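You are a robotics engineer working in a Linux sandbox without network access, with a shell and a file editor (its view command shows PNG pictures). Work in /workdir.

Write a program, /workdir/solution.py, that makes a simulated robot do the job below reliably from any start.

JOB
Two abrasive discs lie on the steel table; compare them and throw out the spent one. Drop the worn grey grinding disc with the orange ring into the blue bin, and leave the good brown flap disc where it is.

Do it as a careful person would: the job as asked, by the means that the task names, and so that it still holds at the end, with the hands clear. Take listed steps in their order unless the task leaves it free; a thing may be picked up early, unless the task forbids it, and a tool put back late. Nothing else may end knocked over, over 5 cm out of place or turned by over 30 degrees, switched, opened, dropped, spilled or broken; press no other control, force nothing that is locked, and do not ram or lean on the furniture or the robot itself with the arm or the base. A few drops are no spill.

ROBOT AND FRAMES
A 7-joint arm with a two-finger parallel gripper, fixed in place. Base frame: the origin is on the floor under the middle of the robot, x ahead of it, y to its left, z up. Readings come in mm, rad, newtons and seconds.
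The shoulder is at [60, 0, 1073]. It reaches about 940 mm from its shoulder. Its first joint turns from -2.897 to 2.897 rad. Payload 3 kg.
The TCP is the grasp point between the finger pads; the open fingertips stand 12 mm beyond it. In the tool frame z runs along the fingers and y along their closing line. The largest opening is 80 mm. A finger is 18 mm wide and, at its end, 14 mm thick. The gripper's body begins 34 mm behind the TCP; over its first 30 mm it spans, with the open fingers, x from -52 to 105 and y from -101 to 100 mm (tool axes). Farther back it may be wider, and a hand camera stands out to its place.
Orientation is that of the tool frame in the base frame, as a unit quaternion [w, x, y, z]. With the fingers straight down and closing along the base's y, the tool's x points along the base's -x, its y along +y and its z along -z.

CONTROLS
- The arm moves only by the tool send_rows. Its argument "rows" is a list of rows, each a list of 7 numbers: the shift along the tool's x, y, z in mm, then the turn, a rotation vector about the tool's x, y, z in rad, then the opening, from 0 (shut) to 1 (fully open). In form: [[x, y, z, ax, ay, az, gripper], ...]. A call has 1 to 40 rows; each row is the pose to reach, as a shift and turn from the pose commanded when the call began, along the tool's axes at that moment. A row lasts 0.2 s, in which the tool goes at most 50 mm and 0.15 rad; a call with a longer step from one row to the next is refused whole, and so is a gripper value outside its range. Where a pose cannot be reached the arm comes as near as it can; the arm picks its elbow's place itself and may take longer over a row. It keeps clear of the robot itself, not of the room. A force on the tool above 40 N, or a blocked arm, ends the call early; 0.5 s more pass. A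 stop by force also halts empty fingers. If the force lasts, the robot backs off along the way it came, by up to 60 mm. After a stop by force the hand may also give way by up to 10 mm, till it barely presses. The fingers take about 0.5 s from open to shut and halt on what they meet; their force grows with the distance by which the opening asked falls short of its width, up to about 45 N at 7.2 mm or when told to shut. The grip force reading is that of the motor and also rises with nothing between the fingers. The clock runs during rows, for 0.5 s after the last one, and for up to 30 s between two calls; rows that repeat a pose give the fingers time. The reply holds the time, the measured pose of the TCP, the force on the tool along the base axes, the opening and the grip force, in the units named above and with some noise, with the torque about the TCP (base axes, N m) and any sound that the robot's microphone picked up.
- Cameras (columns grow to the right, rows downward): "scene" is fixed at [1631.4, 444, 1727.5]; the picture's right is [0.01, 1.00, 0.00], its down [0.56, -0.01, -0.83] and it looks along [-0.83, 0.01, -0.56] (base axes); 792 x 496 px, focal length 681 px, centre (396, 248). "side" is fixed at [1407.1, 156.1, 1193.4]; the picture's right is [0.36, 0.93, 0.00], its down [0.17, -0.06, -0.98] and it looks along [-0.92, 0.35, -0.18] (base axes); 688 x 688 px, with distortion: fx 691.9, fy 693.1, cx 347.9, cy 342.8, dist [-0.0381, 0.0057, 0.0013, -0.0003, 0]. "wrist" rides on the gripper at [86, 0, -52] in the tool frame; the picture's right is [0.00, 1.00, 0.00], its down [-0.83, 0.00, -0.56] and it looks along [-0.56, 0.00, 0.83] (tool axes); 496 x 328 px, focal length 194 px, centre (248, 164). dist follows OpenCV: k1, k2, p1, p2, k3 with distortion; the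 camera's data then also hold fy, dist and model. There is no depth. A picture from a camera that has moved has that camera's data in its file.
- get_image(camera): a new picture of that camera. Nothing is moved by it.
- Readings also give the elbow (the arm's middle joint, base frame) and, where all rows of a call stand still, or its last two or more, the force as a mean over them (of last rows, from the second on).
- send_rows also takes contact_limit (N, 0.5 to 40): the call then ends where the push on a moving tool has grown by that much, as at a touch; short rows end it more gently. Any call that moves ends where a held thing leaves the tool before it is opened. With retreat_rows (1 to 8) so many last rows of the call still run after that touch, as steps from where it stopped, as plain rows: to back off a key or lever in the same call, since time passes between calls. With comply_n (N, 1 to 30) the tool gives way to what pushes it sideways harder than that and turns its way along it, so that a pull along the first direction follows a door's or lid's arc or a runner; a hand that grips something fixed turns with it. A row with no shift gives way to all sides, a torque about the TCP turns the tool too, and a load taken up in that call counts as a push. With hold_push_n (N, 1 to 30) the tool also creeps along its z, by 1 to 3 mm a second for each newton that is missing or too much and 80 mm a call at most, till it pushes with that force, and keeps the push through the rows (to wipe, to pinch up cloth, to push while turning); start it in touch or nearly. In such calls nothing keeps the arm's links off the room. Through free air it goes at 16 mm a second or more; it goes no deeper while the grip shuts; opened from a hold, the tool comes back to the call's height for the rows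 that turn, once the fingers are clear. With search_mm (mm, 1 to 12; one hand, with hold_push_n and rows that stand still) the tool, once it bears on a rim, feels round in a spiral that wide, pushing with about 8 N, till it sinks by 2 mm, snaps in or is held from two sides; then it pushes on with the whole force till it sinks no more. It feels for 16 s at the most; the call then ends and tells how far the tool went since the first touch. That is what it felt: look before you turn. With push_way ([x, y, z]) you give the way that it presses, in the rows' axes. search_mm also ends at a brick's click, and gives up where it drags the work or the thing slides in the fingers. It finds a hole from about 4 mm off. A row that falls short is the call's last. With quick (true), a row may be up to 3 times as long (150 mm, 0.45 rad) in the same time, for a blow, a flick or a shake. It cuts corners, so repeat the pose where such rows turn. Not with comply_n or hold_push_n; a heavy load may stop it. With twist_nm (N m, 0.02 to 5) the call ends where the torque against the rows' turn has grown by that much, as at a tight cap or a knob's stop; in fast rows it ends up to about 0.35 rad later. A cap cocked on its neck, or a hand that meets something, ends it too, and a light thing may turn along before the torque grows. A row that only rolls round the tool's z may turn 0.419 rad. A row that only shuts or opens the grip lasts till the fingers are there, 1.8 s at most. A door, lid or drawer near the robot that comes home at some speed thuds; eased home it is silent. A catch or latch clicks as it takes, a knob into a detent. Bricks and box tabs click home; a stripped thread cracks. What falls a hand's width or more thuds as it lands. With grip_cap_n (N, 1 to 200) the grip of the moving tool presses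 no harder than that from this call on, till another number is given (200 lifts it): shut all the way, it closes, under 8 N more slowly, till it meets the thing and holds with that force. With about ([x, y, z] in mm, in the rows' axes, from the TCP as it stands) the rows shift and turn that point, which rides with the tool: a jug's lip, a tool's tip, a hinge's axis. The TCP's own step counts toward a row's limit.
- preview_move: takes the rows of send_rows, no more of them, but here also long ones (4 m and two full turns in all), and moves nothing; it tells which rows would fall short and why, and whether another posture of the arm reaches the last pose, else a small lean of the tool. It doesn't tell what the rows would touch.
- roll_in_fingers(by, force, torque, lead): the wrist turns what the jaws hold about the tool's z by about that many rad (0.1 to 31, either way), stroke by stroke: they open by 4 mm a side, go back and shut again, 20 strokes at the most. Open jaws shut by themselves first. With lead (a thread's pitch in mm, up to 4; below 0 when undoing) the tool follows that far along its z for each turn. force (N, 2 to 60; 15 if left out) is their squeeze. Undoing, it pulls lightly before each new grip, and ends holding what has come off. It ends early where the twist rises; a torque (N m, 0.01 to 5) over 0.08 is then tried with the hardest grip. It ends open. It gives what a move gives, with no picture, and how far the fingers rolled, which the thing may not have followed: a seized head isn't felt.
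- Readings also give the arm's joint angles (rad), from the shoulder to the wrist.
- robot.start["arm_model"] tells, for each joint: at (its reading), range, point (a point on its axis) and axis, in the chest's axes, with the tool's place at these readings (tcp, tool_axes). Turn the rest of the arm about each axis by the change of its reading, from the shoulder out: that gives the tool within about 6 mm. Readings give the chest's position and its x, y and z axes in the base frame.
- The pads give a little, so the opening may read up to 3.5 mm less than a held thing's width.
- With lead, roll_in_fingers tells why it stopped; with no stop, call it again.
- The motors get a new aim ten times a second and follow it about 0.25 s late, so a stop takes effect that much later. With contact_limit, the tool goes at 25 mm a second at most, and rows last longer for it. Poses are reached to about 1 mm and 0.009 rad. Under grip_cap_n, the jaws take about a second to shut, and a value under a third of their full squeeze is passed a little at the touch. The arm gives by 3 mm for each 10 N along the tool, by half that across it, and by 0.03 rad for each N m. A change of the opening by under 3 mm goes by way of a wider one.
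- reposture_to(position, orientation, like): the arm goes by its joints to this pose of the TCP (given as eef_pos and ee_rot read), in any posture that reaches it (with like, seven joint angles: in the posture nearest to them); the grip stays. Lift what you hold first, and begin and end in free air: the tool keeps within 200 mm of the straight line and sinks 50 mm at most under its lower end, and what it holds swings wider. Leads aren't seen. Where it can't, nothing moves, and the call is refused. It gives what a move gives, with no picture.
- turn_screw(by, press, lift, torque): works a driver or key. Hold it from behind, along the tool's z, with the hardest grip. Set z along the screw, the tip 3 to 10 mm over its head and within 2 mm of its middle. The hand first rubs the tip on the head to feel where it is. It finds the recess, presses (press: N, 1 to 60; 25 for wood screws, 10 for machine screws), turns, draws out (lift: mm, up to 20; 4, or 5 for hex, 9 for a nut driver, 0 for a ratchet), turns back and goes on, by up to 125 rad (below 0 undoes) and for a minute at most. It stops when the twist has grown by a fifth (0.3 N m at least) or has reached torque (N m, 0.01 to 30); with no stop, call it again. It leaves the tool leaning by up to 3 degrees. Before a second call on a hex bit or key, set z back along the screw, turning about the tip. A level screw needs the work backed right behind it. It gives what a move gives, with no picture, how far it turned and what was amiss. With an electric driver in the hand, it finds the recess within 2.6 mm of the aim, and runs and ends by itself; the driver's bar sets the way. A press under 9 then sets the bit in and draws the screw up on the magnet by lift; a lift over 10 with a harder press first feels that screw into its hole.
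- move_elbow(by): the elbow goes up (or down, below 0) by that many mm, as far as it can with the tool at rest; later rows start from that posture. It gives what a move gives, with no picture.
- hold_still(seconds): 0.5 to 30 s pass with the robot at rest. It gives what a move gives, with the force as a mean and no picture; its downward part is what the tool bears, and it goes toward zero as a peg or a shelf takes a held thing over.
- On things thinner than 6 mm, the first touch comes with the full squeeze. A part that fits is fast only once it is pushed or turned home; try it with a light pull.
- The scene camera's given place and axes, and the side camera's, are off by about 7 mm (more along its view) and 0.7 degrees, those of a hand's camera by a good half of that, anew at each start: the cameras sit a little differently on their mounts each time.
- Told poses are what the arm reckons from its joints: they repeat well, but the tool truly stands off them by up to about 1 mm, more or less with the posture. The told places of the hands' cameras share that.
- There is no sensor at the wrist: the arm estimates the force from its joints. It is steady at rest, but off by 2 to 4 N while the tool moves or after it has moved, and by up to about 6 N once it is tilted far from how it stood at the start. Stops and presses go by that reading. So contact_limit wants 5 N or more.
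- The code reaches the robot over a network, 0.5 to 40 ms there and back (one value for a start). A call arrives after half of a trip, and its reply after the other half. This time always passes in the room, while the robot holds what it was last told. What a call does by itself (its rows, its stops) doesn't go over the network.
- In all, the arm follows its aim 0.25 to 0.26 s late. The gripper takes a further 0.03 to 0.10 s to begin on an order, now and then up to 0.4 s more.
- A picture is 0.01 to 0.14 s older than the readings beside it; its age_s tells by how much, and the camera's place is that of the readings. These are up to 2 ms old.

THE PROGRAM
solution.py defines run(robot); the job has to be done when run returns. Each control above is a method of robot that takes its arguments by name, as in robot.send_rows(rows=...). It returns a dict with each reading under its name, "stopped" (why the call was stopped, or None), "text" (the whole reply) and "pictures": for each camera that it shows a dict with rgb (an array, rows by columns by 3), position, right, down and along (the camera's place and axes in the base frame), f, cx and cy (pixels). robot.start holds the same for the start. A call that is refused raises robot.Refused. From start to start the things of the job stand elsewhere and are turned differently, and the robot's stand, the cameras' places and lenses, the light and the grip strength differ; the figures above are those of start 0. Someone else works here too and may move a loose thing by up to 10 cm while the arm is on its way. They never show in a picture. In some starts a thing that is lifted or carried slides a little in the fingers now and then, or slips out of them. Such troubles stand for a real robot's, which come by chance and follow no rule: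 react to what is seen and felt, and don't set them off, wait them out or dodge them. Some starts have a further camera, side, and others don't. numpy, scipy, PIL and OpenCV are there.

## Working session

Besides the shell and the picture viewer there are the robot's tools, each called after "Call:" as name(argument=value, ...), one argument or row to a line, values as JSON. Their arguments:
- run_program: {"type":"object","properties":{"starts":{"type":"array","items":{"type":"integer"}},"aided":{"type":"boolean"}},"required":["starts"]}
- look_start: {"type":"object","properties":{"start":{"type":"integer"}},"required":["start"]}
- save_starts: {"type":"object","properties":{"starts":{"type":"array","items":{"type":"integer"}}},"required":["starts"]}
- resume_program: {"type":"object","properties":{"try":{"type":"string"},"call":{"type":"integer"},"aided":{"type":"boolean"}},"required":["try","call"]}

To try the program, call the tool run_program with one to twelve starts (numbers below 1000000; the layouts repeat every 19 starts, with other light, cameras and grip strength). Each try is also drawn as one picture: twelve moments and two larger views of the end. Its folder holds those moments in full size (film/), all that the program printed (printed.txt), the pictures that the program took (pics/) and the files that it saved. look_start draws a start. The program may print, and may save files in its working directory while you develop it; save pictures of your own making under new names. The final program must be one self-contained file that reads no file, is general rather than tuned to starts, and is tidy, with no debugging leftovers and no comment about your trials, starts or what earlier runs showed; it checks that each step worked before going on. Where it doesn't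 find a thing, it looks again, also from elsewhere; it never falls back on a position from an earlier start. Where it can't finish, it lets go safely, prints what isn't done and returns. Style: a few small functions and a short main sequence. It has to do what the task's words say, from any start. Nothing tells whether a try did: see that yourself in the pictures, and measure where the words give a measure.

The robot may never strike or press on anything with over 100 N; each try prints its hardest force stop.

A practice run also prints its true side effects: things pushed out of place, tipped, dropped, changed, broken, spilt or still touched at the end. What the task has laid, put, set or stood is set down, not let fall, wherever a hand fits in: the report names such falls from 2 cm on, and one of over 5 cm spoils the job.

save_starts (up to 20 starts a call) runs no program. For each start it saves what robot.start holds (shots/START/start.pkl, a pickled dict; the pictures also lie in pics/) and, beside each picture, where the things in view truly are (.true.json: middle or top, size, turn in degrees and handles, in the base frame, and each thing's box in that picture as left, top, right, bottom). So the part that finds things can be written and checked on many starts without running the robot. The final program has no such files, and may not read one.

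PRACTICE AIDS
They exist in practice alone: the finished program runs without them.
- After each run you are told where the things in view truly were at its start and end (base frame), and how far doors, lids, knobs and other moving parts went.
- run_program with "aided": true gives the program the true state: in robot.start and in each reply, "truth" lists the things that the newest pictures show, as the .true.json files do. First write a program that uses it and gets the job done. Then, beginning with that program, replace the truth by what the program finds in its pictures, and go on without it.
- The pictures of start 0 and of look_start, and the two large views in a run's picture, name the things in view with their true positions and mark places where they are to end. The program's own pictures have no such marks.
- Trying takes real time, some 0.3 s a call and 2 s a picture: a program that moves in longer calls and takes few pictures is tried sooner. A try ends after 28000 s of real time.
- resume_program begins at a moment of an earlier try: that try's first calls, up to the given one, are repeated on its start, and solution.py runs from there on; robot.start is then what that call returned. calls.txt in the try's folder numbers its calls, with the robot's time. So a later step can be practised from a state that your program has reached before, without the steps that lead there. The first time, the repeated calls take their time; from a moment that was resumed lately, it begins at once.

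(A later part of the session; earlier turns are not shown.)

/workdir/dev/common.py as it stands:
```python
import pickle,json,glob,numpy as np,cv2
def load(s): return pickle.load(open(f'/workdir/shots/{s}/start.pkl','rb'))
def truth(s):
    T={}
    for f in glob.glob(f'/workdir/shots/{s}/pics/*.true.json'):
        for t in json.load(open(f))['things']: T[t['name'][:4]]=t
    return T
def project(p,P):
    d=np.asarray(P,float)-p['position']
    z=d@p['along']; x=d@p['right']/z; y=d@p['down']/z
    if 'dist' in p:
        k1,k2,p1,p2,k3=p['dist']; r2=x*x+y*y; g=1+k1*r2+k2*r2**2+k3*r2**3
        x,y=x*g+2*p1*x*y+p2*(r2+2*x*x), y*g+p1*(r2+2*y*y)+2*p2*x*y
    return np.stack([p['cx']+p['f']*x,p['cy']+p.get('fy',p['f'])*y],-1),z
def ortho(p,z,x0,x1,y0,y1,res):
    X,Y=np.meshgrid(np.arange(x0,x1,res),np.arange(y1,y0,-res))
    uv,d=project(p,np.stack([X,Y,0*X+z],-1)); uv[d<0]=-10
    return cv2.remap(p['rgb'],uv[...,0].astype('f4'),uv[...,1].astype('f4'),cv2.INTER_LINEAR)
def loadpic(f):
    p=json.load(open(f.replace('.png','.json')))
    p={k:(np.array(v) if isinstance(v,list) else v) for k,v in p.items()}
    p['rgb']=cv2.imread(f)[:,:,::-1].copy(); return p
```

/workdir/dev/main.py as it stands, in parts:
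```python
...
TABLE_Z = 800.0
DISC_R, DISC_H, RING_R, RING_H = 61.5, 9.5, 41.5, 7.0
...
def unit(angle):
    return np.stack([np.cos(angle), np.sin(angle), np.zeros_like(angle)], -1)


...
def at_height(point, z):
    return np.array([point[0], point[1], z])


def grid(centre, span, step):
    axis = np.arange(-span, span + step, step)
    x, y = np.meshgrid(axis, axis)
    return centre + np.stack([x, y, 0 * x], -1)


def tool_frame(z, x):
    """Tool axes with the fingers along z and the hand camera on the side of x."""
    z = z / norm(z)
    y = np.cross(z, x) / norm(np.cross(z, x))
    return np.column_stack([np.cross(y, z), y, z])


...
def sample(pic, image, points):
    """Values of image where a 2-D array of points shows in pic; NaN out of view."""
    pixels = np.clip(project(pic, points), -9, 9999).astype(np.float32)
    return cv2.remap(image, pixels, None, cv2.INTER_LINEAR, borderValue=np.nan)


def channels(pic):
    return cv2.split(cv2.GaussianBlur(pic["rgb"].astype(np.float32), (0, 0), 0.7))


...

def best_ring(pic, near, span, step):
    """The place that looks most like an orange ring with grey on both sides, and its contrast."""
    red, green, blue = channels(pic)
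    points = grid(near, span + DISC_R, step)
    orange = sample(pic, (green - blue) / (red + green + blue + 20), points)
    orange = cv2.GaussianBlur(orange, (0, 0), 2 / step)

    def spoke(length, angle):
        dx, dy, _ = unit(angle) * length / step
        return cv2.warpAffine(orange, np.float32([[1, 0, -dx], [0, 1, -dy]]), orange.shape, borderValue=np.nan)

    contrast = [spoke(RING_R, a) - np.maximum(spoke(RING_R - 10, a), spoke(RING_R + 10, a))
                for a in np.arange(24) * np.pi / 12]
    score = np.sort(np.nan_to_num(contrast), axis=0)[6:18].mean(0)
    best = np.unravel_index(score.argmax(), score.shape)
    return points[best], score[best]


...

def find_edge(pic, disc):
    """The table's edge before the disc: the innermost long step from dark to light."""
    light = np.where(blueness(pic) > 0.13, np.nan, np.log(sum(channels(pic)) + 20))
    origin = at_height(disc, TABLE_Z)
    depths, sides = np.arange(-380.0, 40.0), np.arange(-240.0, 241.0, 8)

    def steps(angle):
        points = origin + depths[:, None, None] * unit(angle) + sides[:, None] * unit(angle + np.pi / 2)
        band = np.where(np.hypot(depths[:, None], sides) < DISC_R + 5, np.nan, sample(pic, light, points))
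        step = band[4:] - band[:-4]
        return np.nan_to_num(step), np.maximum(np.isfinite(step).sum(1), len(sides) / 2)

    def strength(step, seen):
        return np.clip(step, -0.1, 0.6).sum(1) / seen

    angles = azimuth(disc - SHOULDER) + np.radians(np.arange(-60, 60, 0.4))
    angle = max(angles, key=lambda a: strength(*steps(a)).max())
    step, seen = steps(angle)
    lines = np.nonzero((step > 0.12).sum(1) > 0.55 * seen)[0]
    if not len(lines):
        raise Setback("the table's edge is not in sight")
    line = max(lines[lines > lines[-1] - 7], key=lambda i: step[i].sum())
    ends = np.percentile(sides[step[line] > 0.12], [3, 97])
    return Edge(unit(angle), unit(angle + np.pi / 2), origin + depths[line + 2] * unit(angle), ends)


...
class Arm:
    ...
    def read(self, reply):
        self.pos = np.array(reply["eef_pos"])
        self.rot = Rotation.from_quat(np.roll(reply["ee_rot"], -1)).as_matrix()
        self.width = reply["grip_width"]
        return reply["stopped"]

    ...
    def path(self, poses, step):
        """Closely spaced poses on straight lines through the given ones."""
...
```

View /tmp/m.png

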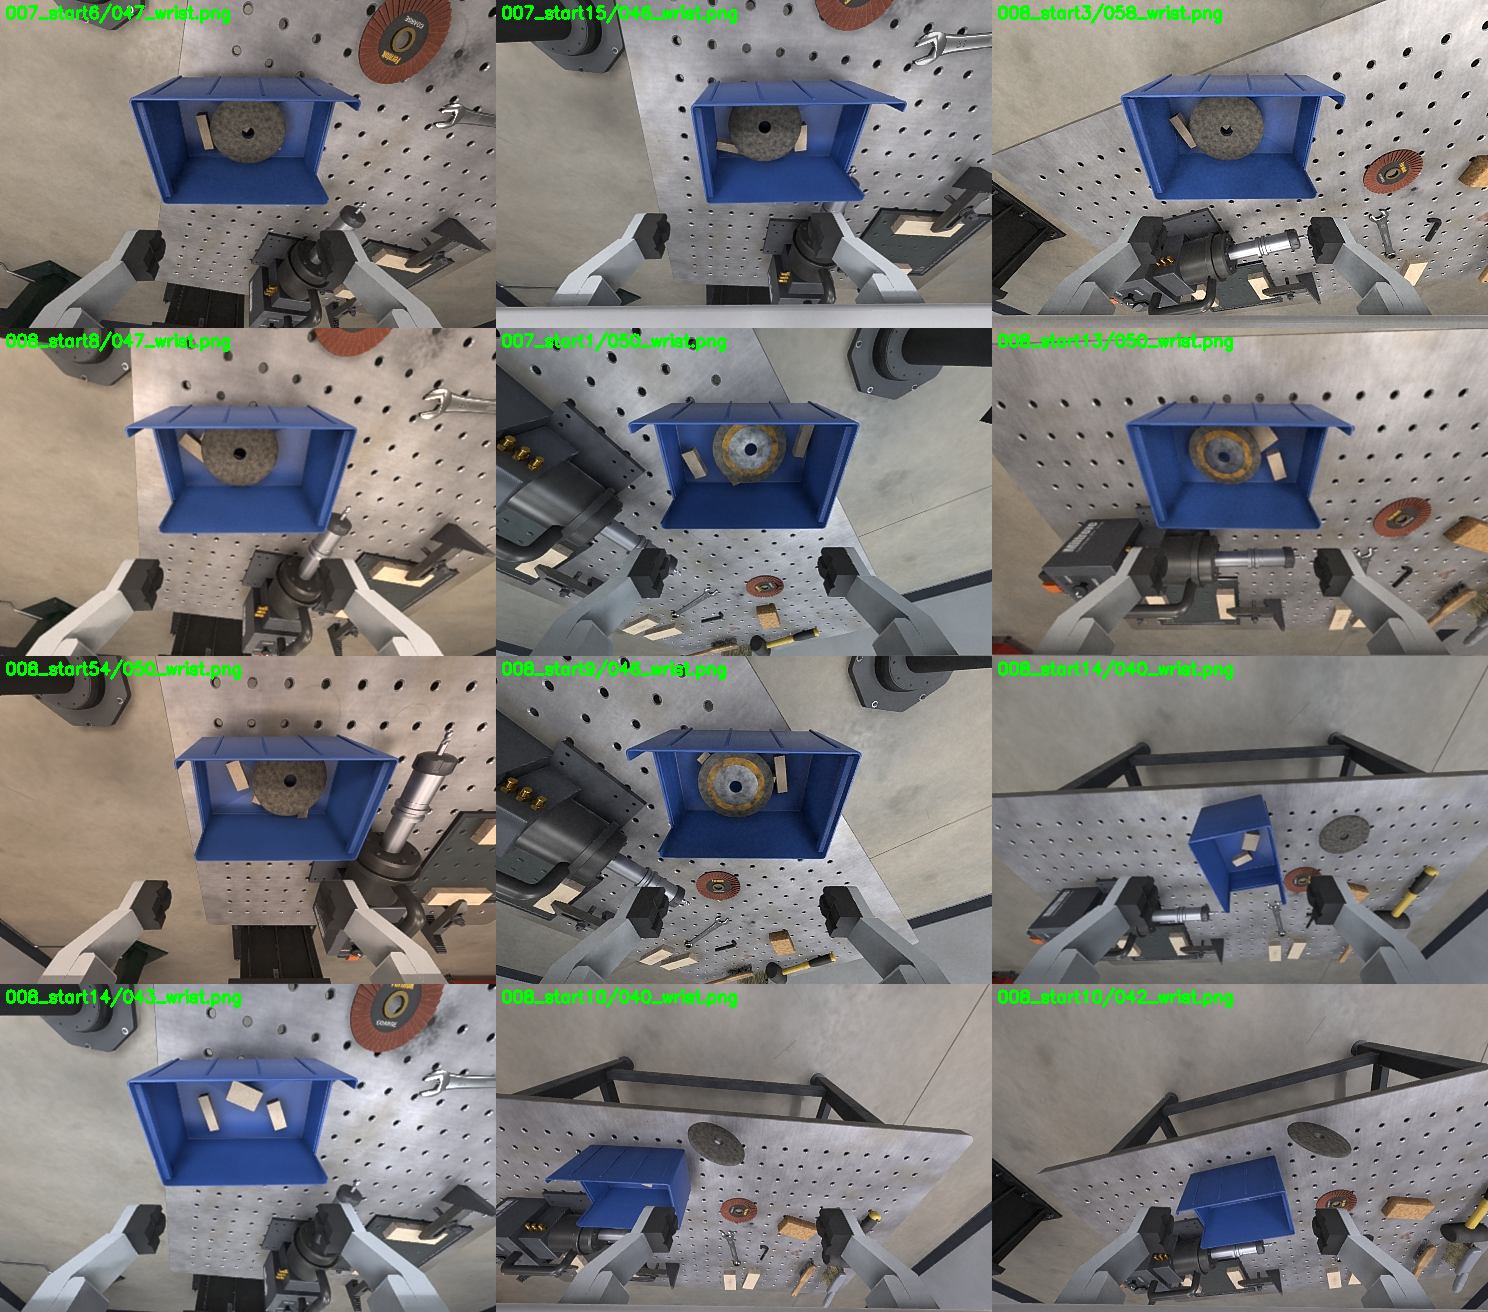

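```bash
cd /workdir; cat > dev/data.py <<'E'
import glob,re,ast,numpy as np,sys
sys.path.insert(0,'/workdir/dev')
from common import loadpic
def items(pattern):
    for d in sorted(glob.glob('/workdir/runs/'+pattern)):
        pics=[p for p in sorted(glob.glob(d+'/pics/*.png')) if '/000_' not in p]
        k=-1;T={};held=False;phase='pre'
        try: L=open(d+'/log.txt').read().split('\n')
        except Exception: continue
        for l in L:
            if 'set_grip<pinch' in l or 'set_grip<pick' in l: phase='held'
            if 'set_grip<release' in l: phase='released'
            if 'left the tool' in l or 'FORCED' in l: phase='slipped'
            if ' get_image ' in l:
                k+=1
                tr=ast.literal_eval(l[l.index('['):]); vis=set()
                for t in tr:
                    if t[0]!='plyw': T[t[0]]=(np.array(t[1]),t[2],t[3]); vis.add(t[0])
                yield dict(path=pics[k],T=dict(T),vis=vis,phase=phase,who=l.split()[4],run=d.split('/')[-1])
E
cat > dev/t5.py <<'E'
from data import *
import main as M,cv2
UP=M.UP
def circle(pic,image,centres,normal,on,*off):
    spokes=M.unit(np.arange(24)*np.pi/12)@M.tool_frame(normal,np.array([1.,2,3])).T
    c=[M.sample(pic,image,centres+on*s)-np.max([M.sample(pic,image,centres+r*s) for r in off],0) for s in spokes]
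    return np.sort(np.nan_to_num(c),axis=0)[6:18].mean(0)
def maps(pic):
    r,g,b=M.channels(pic)
    red=(r-g)/(r+g+b+20); red-=np.median(red)
    return dict(V=-np.log(np.maximum(r,b)+20),Vr=-np.log(np.maximum(r,b)+20)-5*np.maximum(red,0))
import collections
R=collections.defaultdict(list)
for it in items('00[678]_*'):
    if 'wrist' not in it['path']: continue
    p=loadpic(it['path']);m=maps(p)
    for name in ('worn','four'):
        if name not in it['vis']: continue
        c,yaw,tilt=it['T'][name]
        if name=='worn' and (it['phase']=='held' or c[2]>810): continue
        for k,im in m.items():
            s=circle(p,im,M.grid(c,10,2.),UP,55.5,67.5).max()
            R[name,k,it['who'].split('<')[-1],int(tilt>90)].append(s)
for k in sorted(R): print(k,len(R[k]),np.round(np.percentile(R[k],[0,10,50,90,100]),2))
E
cd dev; python3 t5.py
```

```text
('four', 'V', 'check_camera', 0) 21 [0.   0.   0.   0.19 0.25]
('four', 'V', 'drag', 0) 25 [0.   0.   0.   0.02 0.07]
('four', 'V', 'drop_into_bin', 0) 18 [0.   0.   0.09 0.28 0.32]
('four', 'V', 'overview', 0) 95 [0.   0.   0.12 0.23 0.29]
('four', 'V', 'pinch', 0) 21 [0.   0.   0.1  0.27 0.37]
('four', 'V', 'slide_to_edge', 0) 46 [-0.    0.04  0.18  0.28  0.33]
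('four', 'V', 'view_bin', 0) 51 [0.   0.   0.14 0.27 0.32]
('four', 'Vr', 'check_camera', 0) 21 [-0.01  0.    0.    0.03  0.05]
('four', 'Vr', 'drag', 0) 25 [0.   0.   0.   0.01 0.02]
('four', 'Vr', 'drop_into_bin', 0) 18 [-0.09 -0.05  0.    0.05  0.1 ]
('four', 'Vr', 'overview', 0) 95 [-0.15 -0.05  0.    0.01  0.22]
('four', 'Vr', 'pinch', 0) 21 [0.   0.   0.02 0.07 0.08]
('four', 'Vr', 'slide_to_edge', 0) 46 [-0.11 -0.08  0.01  0.05  0.16]
('four', 'Vr', 'view_bin', 0) 51 [-0.15 -0.11  0.    0.03  0.12]
('worn', 'V', 'check_camera', 0) 21 [0.37 0.39 0.48 0.53 0.55]
('worn', 'V', 'drag', 0) 25 [0.2  0.28 0.42 0.5  0.53]
('worn', 'V', 'overview', 0) 21 [0.22 0.23 0.29 0.35 0.38]
('worn', 'V', 'overview', 1) 5 [0.   0.   0.   0.41 0.43]
('worn', 'V', 'pinch', 0) 21 [0.1  0.12 0.18 0.28 0.34]
('worn', 'V', 'slide_to_edge', 0) 46 [0.28 0.29 0.33 0.39 0.45]
('worn', 'V', 'view_bin', 1) 1 [0. 0. 0. 0. 0.]
('worn', 'Vr', 'check_camera', 0) 21 [0.33 0.34 0.45 0.5  0.54]
('worn', 'Vr', 'drag', 0) 25 [0.19 0.25 0.38 0.47 0.51]
('worn', 'Vr', 'overview', 0) 21 [0.16 0.18 0.25 0.31 0.35]
('worn', 'Vr', 'overview', 1) 5 [0.   0.   0.   0.39 0.4 ]
('worn', 'Vr', 'pinch', 0) 21 [0.07 0.12 0.15 0.25 0.29]
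('worn', 'Vr', 'slide_to_edge', 0) 46 [0.22 0.24 0.31 0.36 0.41]
('worn', 'Vr', 'view_bin', 1) 1 [0. 0. 0. 0. 0.]
```

```bash
cd /workdir/dev; python3 - <<'E'
s=open('t5.py').read()
a=s.index('def maps');b=s.index('import collections')
s=s[:a]+'''def maps(pic):
    r,g,b=M.channels(pic)
    tot=r+g+b+20
    mag=(r-2*g+b)/tot; mag-=np.median(mag)
    d=np.log(np.percentile(tot,85)/tot)
    return dict(a=np.clip(d-8*np.maximum(mag-0.02,0),0,1.0),b=np.clip(d,0,1.0)*(mag<0.05))
'''+s[b:]
s=s.replace("55.5,67.5","54.5,68.5")
open('t5.py','w').write(s)
E
python3 t5.py; python3 - <<'E'
import sys; sys.path.insert(0,'/workdir/dev')
from data import *
exec(open('/workdir/dev/t5.py').read().split('import collections')[0])
ims=[]
for f in ['008_start10/pics/040_wrist','008_start14/pics/040_wrist','007_start16/pics/043_wrist','008_start13/pics/050_wrist']:
    import os
    f='/workdir/runs/'+f+'.png'
    if not os.path.exists(f): f=[i['path'] for i in items('007_start16') if i['phase']=='slipped' and 'wrist' in i['path']][0]
    p=loadpic(f);m=maps(p)
    ims.append(np.hstack([p['rgb'][...,::-1]]+[np.uint8(255*m[k])[...,None].repeat(3,2) for k in m]))
cv2.imwrite('/tmp/m.png',np.vstack(ims))
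E
```

```text
('four', 'a', 'check_camera', 0) 21 [-0.    0.    0.    0.05  0.08]
('four', 'a', 'drag', 0) 25 [0.   0.   0.   0.01 0.04]
('four', 'a', 'drop_into_bin', 0) 18 [0.   0.   0.04 0.12 0.16]
('four', 'a', 'overview', 0) 95 [-0.01  0.    0.    0.03  0.26]
('four', 'a', 'pinch', 0) 21 [0.   0.   0.04 0.16 0.17]
('four', 'a', 'slide_to_edge', 0) 46 [-0.01  0.    0.03  0.14  0.23]
('four', 'a', 'view_bin', 0) 51 [-0.01  0.    0.02  0.09  0.16]
('four', 'b', 'check_camera', 0) 21 [-0.    0.    0.    0.05  0.07]
('four', 'b', 'drag', 0) 25 [0.   0.   0.   0.01 0.02]
('four', 'b', 'drop_into_bin', 0) 18 [0.   0.   0.02 0.08 0.14]
('four', 'b', 'overview', 0) 95 [-0.01  0.    0.    0.03  0.21]
('four', 'b', 'pinch', 0) 21 [0.   0.   0.01 0.1  0.12]
('four', 'b', 'slide_to_edge', 0) 46 [-0.    0.    0.03  0.11  0.23]
('four', 'b', 'view_bin', 0) 51 [-0.03 -0.01  0.01  0.04  0.13]
('worn', 'a', 'check_camera', 0) 21 [0.42 0.43 0.49 0.52 0.54]
('worn', 'a', 'drag', 0) 25 [0.27 0.37 0.51 0.58 0.65]
('worn', 'a', 'overview', 0) 21 [0.3  0.31 0.36 0.42 0.42]
('worn', 'a', 'overview', 1) 5 [0.   0.   0.   0.45 0.47]
('worn', 'a', 'pinch', 0) 21 [0.15 0.17 0.26 0.33 0.36]
('worn', 'a', 'slide_to_edge', 0) 46 [0.32 0.36 0.39 0.45 0.46]
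('worn', 'a', 'view_bin', 1) 1 [0. 0. 0. 0. 0.]
('worn', 'b', 'check_camera', 0) 21 [0.42 0.43 0.49 0.52 0.54]
('worn', 'b', 'drag', 0) 25 [0.27 0.37 0.51 0.58 0.65]
('worn', 'b', 'overview', 0) 21 [0.3  0.31 0.36 0.42 0.42]
('worn', 'b', 'overview', 1) 5 [0.   0.   0.   0.45 0.47]
('worn', 'b', 'pinch', 0) 21 [0.15 0.17 0.26 0.33 0.36]
('worn', 'b', 'slide_to_edge', 0) 46 [0.32 0.36 0.39 0.45 0.46]
('worn', 'b', 'view_bin', 1) 1 [0. 0. 0. 0. 0.]
```

View /tmp/m.png

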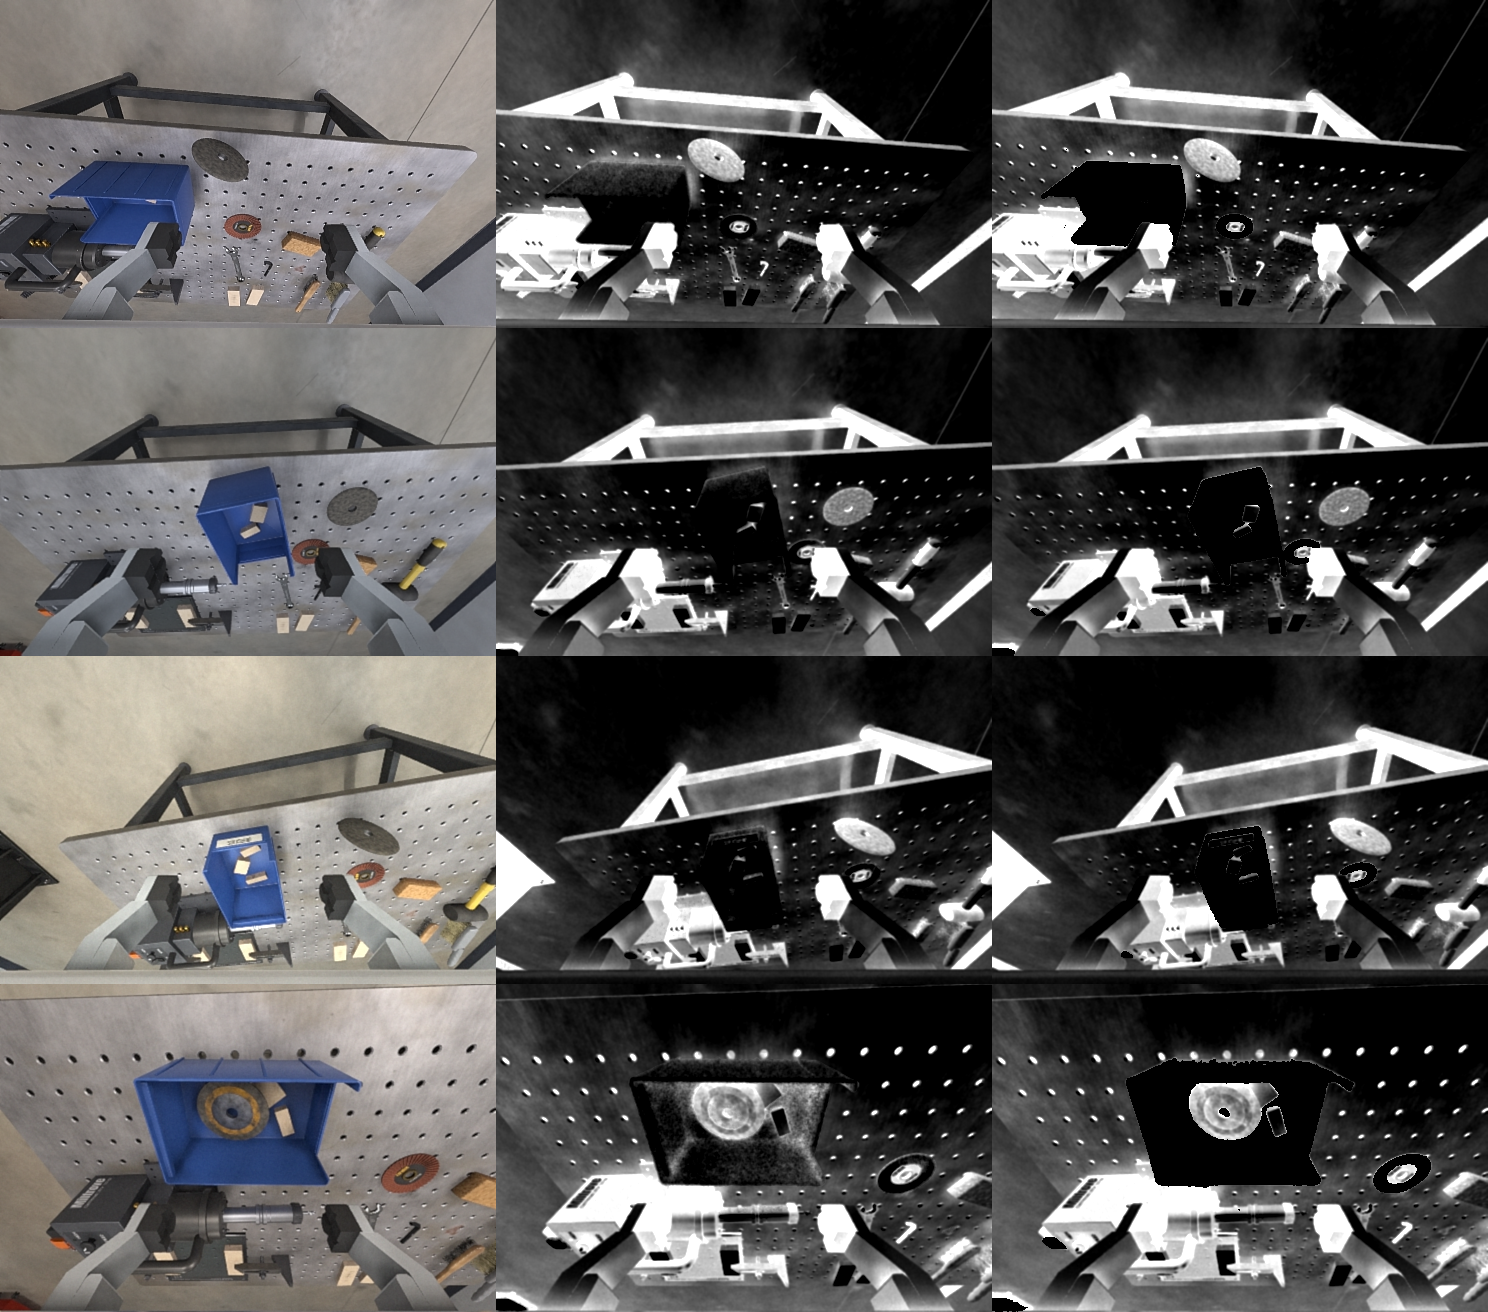

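```bash
cd /workdir; python3 - <<'E'
s=open('dev/main.py').read()
a=s.index('def best_ring');b=s.index('def find_edge')
s=s[:a]+'''def orangeness(pic):
    red, green, blue = channels(pic)
    return (green - blue) / (red + green + blue + 20)


def dark_grey(pic):
    """Darkness of all that is neither red nor blue; it shows the worn disc, but no flaps and no bin."""
    red, green, blue = channels(pic)
    light = red + green + blue + 20
    tint = (red - 2 * green + blue) / light
    return np.clip(np.log(np.percentile(light, 85) / light), 0, 1) * (tint < np.median(tint) + 0.05)


def circle_contrast(pic, image, centres, normal, on, off):
    """By how much image is higher at the radii `on` round each centre than at the radii `off`."""
    def values(radii, spoke):
        return [sample(pic, image, centres + r * spoke) for r in radii]

    spokes = unit(np.arange(24) * np.pi / 12) @ tool_frame(normal, np.ones(3)).T
    contrast = [np.min(values(on, spoke), 0) - np.max(values(off, spoke), 0) for spoke in spokes]
    return np.sort(np.nan_to_num(contrast), axis=0)[6:18].mean(0)


def best_circle(pics, feature, near, span, normal, on, off):
    """Middle of the circle within span of near that stands out best in the pictures, and its contrast."""
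    images = [feature(pic) for pic in pics]
    for span, step in ((span, 4.0), (8, 1.0)):
        centres = grid(near, span, step)
        score = np.mean([circle_contrast(pic, image, centres, normal, on, off) for pic, image in zip(pics, images)], 0)
        near = centres.reshape(-1, 3)[score.argmax()]
    return centres[score >= score.max() - 0.1 * abs(score.max())].mean(0), score.max()


def find_ring(pic, near, span):
    """Middle of the disc that lies with its orange ring up within span of near, or None."""
    centre, contrast = best_circle([pic], orangeness, at_height(near, TABLE_Z + RING_H), span, UP,
                                   on=[RING_R], off=[RING_R - 10, RING_R + 10])
    return centre if contrast > 0.025 else None


def best_rim(pics, near, span, normal):
    height = TABLE_Z + (DISC_H / 2 if normal[2] else DISC_R)
    return best_circle(pics, dark_grey, at_height(near, height), span, normal,
                       on=[DISC_R - 13, DISC_R - 6], off=[DISC_R + 7])


def find_disc(pic, near, span):
    """Middle of the worn disc that lies either way up within span of near, or None."""
    centre = find_ring(pic, near, span)
    if centre is None:
        centre, contrast = best_rim([pic], near, span, UP)
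        if contrast < 0.15:
            return None
    return centre


'''+s[b:]
open('dev/main.py','w').write(s)
E
cat > dev/t6.py <<'E'
from data import *
import main as M,cv2,time,collections
from multiprocessing import Pool
UP=M.UP
np.set_printoptions(precision=2,suppress=True,linewidth=200)
def job(it):
    p=loadpic(it['path']);c,yaw,tilt=it['T']['worn'];who=it['who'].split('<')[-1]
    out=[]
    cam=it['path'].split('_')[-1][:-4]
    if it['phase'] in('pre','slipped') and c[2]<810 and 'worn' in it['vis']:
        r,k=M.best_circle([p],M.orangeness,M.at_height(c,807),60,UP,[41.5],[31.5,51.5])
        out.append((('ring',cam,who,int(tilt>90)),k,np.linalg.norm((r-c)[:2])))
        r2,k=M.best_rim([p],c,60,UP)
        out.append((('rim',cam,who,int(tilt>90)),k,np.linalg.norm((r2-r if tilt<90 else r2-c)[:2])))
    elif it['phase'] in ('released',) and cam=='wrist':
        r,k=M.best_circle([p],M.orangeness,np.array([450,550,807.]),400,UP,[41.5],[31.5,51.5])
        if np.linalg.norm((r-c)[:2])>100: out.append((('ring-false',cam,who,0),k,0))
        r,k=M.best_rim([p],np.array([450,550,807.]),400,UP)
        if np.linalg.norm((r-c)[:2])>100: out.append((('rim-false',cam,who,0),k,0))
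        if k>0.2 and np.linalg.norm((r-c)[:2])>100: print(it['path'],r,k,it['T']['four'][0])
    return out
if __name__=='__main__':
    R=collections.defaultdict(list)
    with Pool(4) as P:
        for out in P.map(job,list(items('00[678]_*'))):
            for k,a,b in out: R[k].append((a,b))
    for k in sorted(R):
        v=np.array(R[k]);print(k,len(v),np.percentile(v[:,0],[0,10,50,100]).round(3),np.percentile(v[:,1],[50,90,100]))
E
nproc; cd dev; time python3 t6.py
```

```text
2
/workdir/runs/006_start0/pics/071_wrist.png [350.11 516.56 804.75] 0.29676685 [716. 680. 803.]
/workdir/runs/006_start0/pics/073_wrist.png [349.5  517.5  804.75] 0.30110967 [716. 680. 803.]
/workdir/runs/006_start0/pics/078_wrist.png [345.43 510.29 804.75] 0.29787868 [716. 680. 803.]
/workdir/runs/006_start0/pics/083_wrist.png [166.93 686.86 804.75] 0.22691806 [716. 680. 803.]
/workdir/runs/006_start0/pics/092_wrist.png [349.75 514.5  804.75] 0.30190176 [716. 680. 803.]
/workdir/runs/006_start0/pics/094_wrist.png [349.2  517.5  804.75] 0.29822126 [716. 680. 803.]
/workdir/runs/006_start0/pics/097_wrist.png [602.25 832.5  804.75] 0.21362709 [716. 680. 803.]
/workdir/runs/006_start0/pics/099_wrist.png [758.83 690.92 804.75] 0.3609686 [716. 680. 803.]
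/workdir/runs/006_start0/pics/104_wrist.png [165.93 685.86 804.75] 0.22758959 [716. 680. 803.]
/workdir/runs/006_start0/pics/113_wrist.png [455.26 391.79 804.75] 0.30396566 [716. 680. 803.]
/workdir/runs/006_start0/pics/118_wrist.png [758.55 688.18 804.75] 0.40550244 [716. 680. 803.]
/workdir/runs/006_start0/pics/122_wrist.png [145.89 704.56 804.75] 0.25469372 [716. 680. 803.]
/workdir/runs/006_start0/pics/131_wrist.png [455.14 391.59 804.75] 0.29823732 [716. 680. 803.]
/workdir/runs/006_start0/pics/136_wrist.png [759.85 689.85 804.75] 0.354279 [716. 680. 803.]
/workdir/runs/006_start0/pics/140_wrist.png [147.11 704.67 804.75] 0.2504725 [716. 680. 803.]
/workdir/runs/008_start35/pics/059_wrist.png [739.35 771.5  804.75] 0.2691645 [573. 771. 803.]
/workdir/runs/008_start35/pics/064_wrist.png [117.92 727.64 804.75] 0.24275345 [573. 771. 803.]
/workdir/runs/006_start0/pics/050_wrist.png [349.2  516.5  804.75] 0.30500433 [716. 680. 803.]
/workdir/runs/006_start0/pics/052_wrist.png [349.5  517.5  804.75] 0.300827 [716. 680. 803.]
/workdir/runs/006_start0/pics/057_wrist.png [757.47 688.59 804.75] 0.38474107 [716. 680. 803.]
/workdir/runs/006_start0/pics/062_wrist.png [166.64 686.91 804.75] 0.2250549 [716. 680. 803.]
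/workdir/runs/007_start6/pics/056_wrist.png [237.5  546.75 804.75] 0.3278556 [608. 665. 803.]
/workdir/runs/007_start6/pics/061_wrist.png [140.32 641.16 804.75] 0.25455782 [608. 665. 803.]
/workdir/runs/008_start54/pics/059_wrist.png [202.89 653.67 804.75] 0.3004035 [573. 771. 803.]
/workdir/runs/008_start54/pics/064_wrist.png [121.62 729.81 804.75] 0.2876414 [573. 771. 803.]
/workdir/runs/007_start15/pics/050_wrist.png [590.2  736.3  804.75] 0.32149643 [584. 718. 803.]
/workdir/runs/007_start15/pics/055_wrist.png [209.2  568.67 804.75] 0.32723597 [584. 718. 803.]
/workdir/runs/007_start15/pics/058_wrist.png [472.83 291.   804.75] 0.224697 [584. 718. 803.]
/workdir/runs/007_start15/pics/060_wrist.png [116.5  657.5  804.75] 0.3272059 [584. 718. 803.]
/workdir/runs/008_start3/pics/067_wrist.png [226.5  552.9  804.75] 0.2627313 [581. 721. 803.]
/workdir/runs/008_start3/pics/072_wrist.png [ 83.62 688.62 804.75] 0.26060018 [581. 721. 803.]
/workdir/runs/008_start8/pics/056_wrist.png [584.11 866.29 804.75] 0.27969876 [479. 692. 803.]
/workdir/runs/008_start8/pics/061_wrist.png [ 63.1  657.9  804.75] 0.2535186 [479. 692. 803.]
('rim', 'scene', 'survey', 0) 21 [0.12 0.28 0.42 0.56] [1.54 2.47 5.62]
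('rim', 'scene', 'survey', 1) 1 [0.58 0.58 0.58 0.58] [19.74 19.74 19.74]
('rim', 'side', 'survey', 0) 21 [0.16 0.2  0.26 0.47] [10.8  14.15 18.32]
('rim', 'side', 'survey', 1) 1 [0.33 0.33 0.33 0.33] [12.97 12.97 12.97]
('rim', 'wrist', 'check_camera', 0) 21 [0.35 0.37 0.41 0.48] [0.97 1.84 2.42]
('rim', 'wrist', 'drag', 0) 25 [0.19 0.28 0.39 0.53] [ 2.3   5.97 11.36]
('rim', 'wrist', 'overview', 0) 21 [0.23 0.25 0.3  0.36] [1.74 2.82 3.24]
('rim', 'wrist', 'overview', 1) 5 [0.   0.   0.   0.43] [84.85 84.85 84.85]
('rim', 'wrist', 'pinch', 0) 21 [0.1  0.1  0.2  0.29] [ 8.53 51.72 64.51]
('rim', 'wrist', 'slide_to_edge', 0) 46 [0.27 0.28 0.33 0.39] [1.65 2.43 2.82]
('rim', 'wrist', 'view_bin', 1) 1 [0. 0. 0. 0.] [90.69 90.69 90.69]
('rim-false', 'wrist', 'overview', 0) 48 [0.   0.   0.26 0.41] [0. 0. 0.]
('rim-false', 'wrist', 'view_bin', 0) 6 [0.18 0.18 0.19 0.21] [0. 0. 0.]
('ring', 'scene', 'survey', 0) 21 [0.04 0.08 0.11 0.13] [12.3  23.19 41.1 ]
('ring', 'scene', 'survey', 1) 1 [0. 0. 0. 0.] [15.04 15.04 15.04]
('ring', 'side', 'survey', 0) 21 [0.04 0.07 0.11 0.13] [ 7.57 13.33 20.23]
('ring', 'side', 'survey', 1) 1 [0. 0. 0. 0.] [67.12 67.12 67.12]
('ring', 'wrist', 'check_camera', 0) 21 [0.12 0.12 0.12 0.14] [4.87 7.82 9.06]
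('ring', 'wrist', 'drag', 0) 25 [0.05 0.06 0.1  0.13] [5.41 7.21 7.8 ]
('ring', 'wrist', 'overview', 0) 21 [0.05 0.06 0.07 0.1 ] [ 8.02 10.6  12.25]
('ring', 'wrist', 'overview', 1) 5 [0. 0. 0. 0.] [84.74 84.85 84.85]
('ring', 'wrist', 'pinch', 0) 21 [0.08 0.1  0.11 0.13] [ 5.51 10.36 15.94]
('ring', 'wrist', 'slide_to_edge', 0) 46 [0.09 0.11 0.12 0.14] [5.38 8.23 8.85]
('ring', 'wrist', 'view_bin', 1) 1 [0. 0. 0. 0.] [84.85 84.85 84.85]
('ring-false', 'wrist', 'overview', 0) 50 [0.   0.   0.   0.01] [0. 0. 0.]
('ring-false', 'wrist', 'view_bin', 0) 13 [0.   0.   0.01 0.01] [0. 0. 0.]
real	0m10.670s
user	0m19.433s
sys	0m0.926s
```

```bash
cd /workdir/dev; cat > t7.py <<'E'
from data import *
import main as M,cv2,time,collections
from multiprocessing import Pool
UP=M.UP
np.set_printoptions(precision=2,suppress=True,linewidth=200)
def spokes(pic,im,centres,on,off):
    sp=M.unit(np.arange(24)*np.pi/12)
    return np.nan_to_num([np.min([M.sample(pic,im,centres+r*s) for r in on],0)-np.max([M.sample(pic,im,centres+r*s) for r in off],0) for s in sp])
V={'mid':lambda c:np.sort(c,0)[6:18].mean(0),'low':lambda c:np.sort(c,0)[2:12].mean(0),'cap':lambda c:np.clip(c,-.25,.25).mean(0),'cap0':lambda c:np.clip(c,0,.25).mean(0),'caplow':lambda c:np.sort(np.clip(c,-.25,.25),0)[3:15].mean(0)}
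def job(it):
    if 'wrist' not in it['path'] or it['phase']=='held': return []
    p=loadpic(it['path']);c,yaw,tilt=it['T']['worn'];who=it['who'].split('<')[-1]
    out=[];im=M.dark_grey(p)
    G=M.grid(np.array([450,550,804.]),400,4.)
    S=spokes(p,im,G,[48.5,55.5],[68.5]);d=np.linalg.norm((G-c)[...,:2],axis=-1)
    for k,f in V.items():
        s=f(S)
        if c[2]<810 and 'worn' in it['vis'] and s[d<16].max()>0.02: out.append(((k,who,'true'),s[d<16].max()))
        out.append(((k,who,'false'),s[d>(30 if c[2]<810 else 130)].max()))
    return out
if __name__=='__main__':
    R=collections.defaultdict(list)
    with Pool(2) as P:
        for out in P.map(job,list(items('00[678]_*'))):
            for k,a in out: R[k].append(a)
    for k in sorted(R):
        v=np.array(R[k]);print(k,len(v),np.percentile(v,[0,10,50,90,100]).round(2))
E
python3 t7.py
```

```text
('cap', 'check_camera', 'false') 21 [0.05 0.05 0.11 0.13 0.13]
('cap', 'check_camera', 'true') 21 [0.22 0.24 0.25 0.25 0.25]
('cap', 'drag', 'false') 25 [0.07 0.08 0.09 0.11 0.15]
('cap', 'drag', 'true') 25 [0.07 0.11 0.18 0.22 0.23]
('cap', 'overview', 'false') 95 [0.   0.02 0.13 0.14 0.16]
('cap', 'overview', 'true') 23 [0.16 0.19 0.22 0.25 0.25]
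('cap', 'pinch', 'false') 21 [0.12 0.12 0.14 0.16 0.16]
('cap', 'pinch', 'true') 19 [0.02 0.03 0.07 0.13 0.14]
('cap', 'slide_to_edge', 'false') 46 [0.11 0.11 0.12 0.14 0.15]
('cap', 'slide_to_edge', 'true') 46 [0.13 0.15 0.18 0.23 0.25]
('cap', 'view_bin', 'false') 32 [0.07 0.1  0.12 0.15 0.16]
('cap0', 'check_camera', 'false') 21 [0.06 0.06 0.12 0.13 0.14]
('cap0', 'check_camera', 'true') 21 [0.23 0.24 0.25 0.25 0.25]
('cap0', 'drag', 'false') 25 [0.1  0.1  0.11 0.13 0.16]
('cap0', 'drag', 'true') 25 [0.13 0.15 0.2  0.22 0.23]
('cap0', 'overview', 'false') 95 [0.   0.03 0.14 0.16 0.17]
('cap0', 'overview', 'true') 23 [0.19 0.2  0.22 0.25 0.25]
('cap0', 'pinch', 'false') 21 [0.12 0.14 0.15 0.17 0.17]
('cap0', 'pinch', 'true') 21 [0.09 0.1  0.12 0.16 0.18]
('cap0', 'slide_to_edge', 'false') 46 [0.11 0.12 0.13 0.15 0.15]
('cap0', 'slide_to_edge', 'true') 46 [0.18 0.18 0.21 0.23 0.25]
('cap0', 'view_bin', 'false') 32 [0.08 0.12 0.13 0.15 0.16]
('caplow', 'check_camera', 'false') 21 [0.01 0.01 0.05 0.07 0.09]
('caplow', 'check_camera', 'true') 21 [0.24 0.25 0.25 0.25 0.25]
('caplow', 'drag', 'false') 25 [0.01 0.02 0.04 0.08 0.13]
('caplow', 'drag', 'true') 25 [0.02 0.09 0.2  0.25 0.25]
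('caplow', 'overview', 'false') 95 [0.   0.   0.08 0.12 0.16]
('caplow', 'overview', 'true') 23 [0.19 0.19 0.23 0.25 0.25]
('caplow', 'pinch', 'false') 21 [0.06 0.08 0.1  0.15 0.15]
('caplow', 'pinch', 'true') 11 [0.02 0.04 0.08 0.15 0.16]
('caplow', 'slide_to_edge', 'false') 46 [0.05 0.06 0.07 0.11 0.12]
('caplow', 'slide_to_edge', 'true') 46 [0.14 0.18 0.22 0.25 0.25]
('caplow', 'view_bin', 'false') 32 [0.02 0.05 0.07 0.11 0.13]
('low', 'check_camera', 'false') 21 [0.01 0.01 0.02 0.04 0.04]
('low', 'check_camera', 'true') 21 [0.25 0.29 0.34 0.4  0.45]
('low', 'drag', 'false') 25 [0.   0.   0.02 0.06 0.09]
('low', 'drag', 'true') 21 [0.04 0.08 0.23 0.36 0.41]
('low', 'overview', 'false') 95 [0.   0.   0.04 0.06 0.12]
('low', 'overview', 'true') 23 [0.14 0.17 0.21 0.3  0.38]
('low', 'pinch', 'false') 21 [0.02 0.04 0.06 0.1  0.11]
('low', 'pinch', 'true') 4 [0.03 0.03 0.03 0.08 0.1 ]
('low', 'slide_to_edge', 'false') 46 [0.02 0.03 0.03 0.05 0.08]
('low', 'slide_to_edge', 'true') 46 [0.04 0.12 0.19 0.29 0.31]
('low', 'view_bin', 'false') 32 [0.01 0.01 0.02 0.06 0.09]
('mid', 'check_camera', 'false') 21 [0.02 0.03 0.15 0.25 0.28]
('mid', 'check_camera', 'true') 21 [0.31 0.34 0.4  0.45 0.48]
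('mid', 'drag', 'false') 25 [0.07 0.09 0.11 0.15 0.27]
('mid', 'drag', 'true') 25 [0.16 0.23 0.36 0.49 0.51]
('mid', 'overview', 'false') 95 [0.   0.   0.25 0.31 0.37]
('mid', 'overview', 'true') 23 [0.22 0.23 0.3  0.35 0.43]
('mid', 'pinch', 'false') 21 [0.15 0.16 0.21 0.3  0.33]
('mid', 'pinch', 'true') 19 [0.04 0.06 0.12 0.2  0.27]
('mid', 'slide_to_edge', 'false') 46 [0.14 0.16 0.21 0.26 0.31]
('mid', 'slide_to_edge', 'true') 46 [0.24 0.27 0.31 0.35 0.38]
('mid', 'view_bin', 'false') 32 [0.04 0.12 0.18 0.26 0.29]
```

```bash
cd /workdir/dev; python3 - <<'E'
from data import *
import main as M,cv2
rows=[]
for run in ['007_start1','007_start4','008_start17']:
    its=list(items(run));ims=[];ms=[]
    for who in ('slide_to_edge','drag','pinch'):
        it=[i for i in its if i['who'].endswith(who)][0];p=loadpic(it['path'])
        ims.append(p['rgb'][...,::-1]);ms.append(np.uint8(255*M.dark_grey(p))[...,None].repeat(3,2))
    rows+=[np.hstack(ims)]
    if run!='007_start4': rows+=[np.hstack(ms)]
cv2.imwrite('/tmp/m.png',np.vstack(rows))
E
```

```text
(no output)
```

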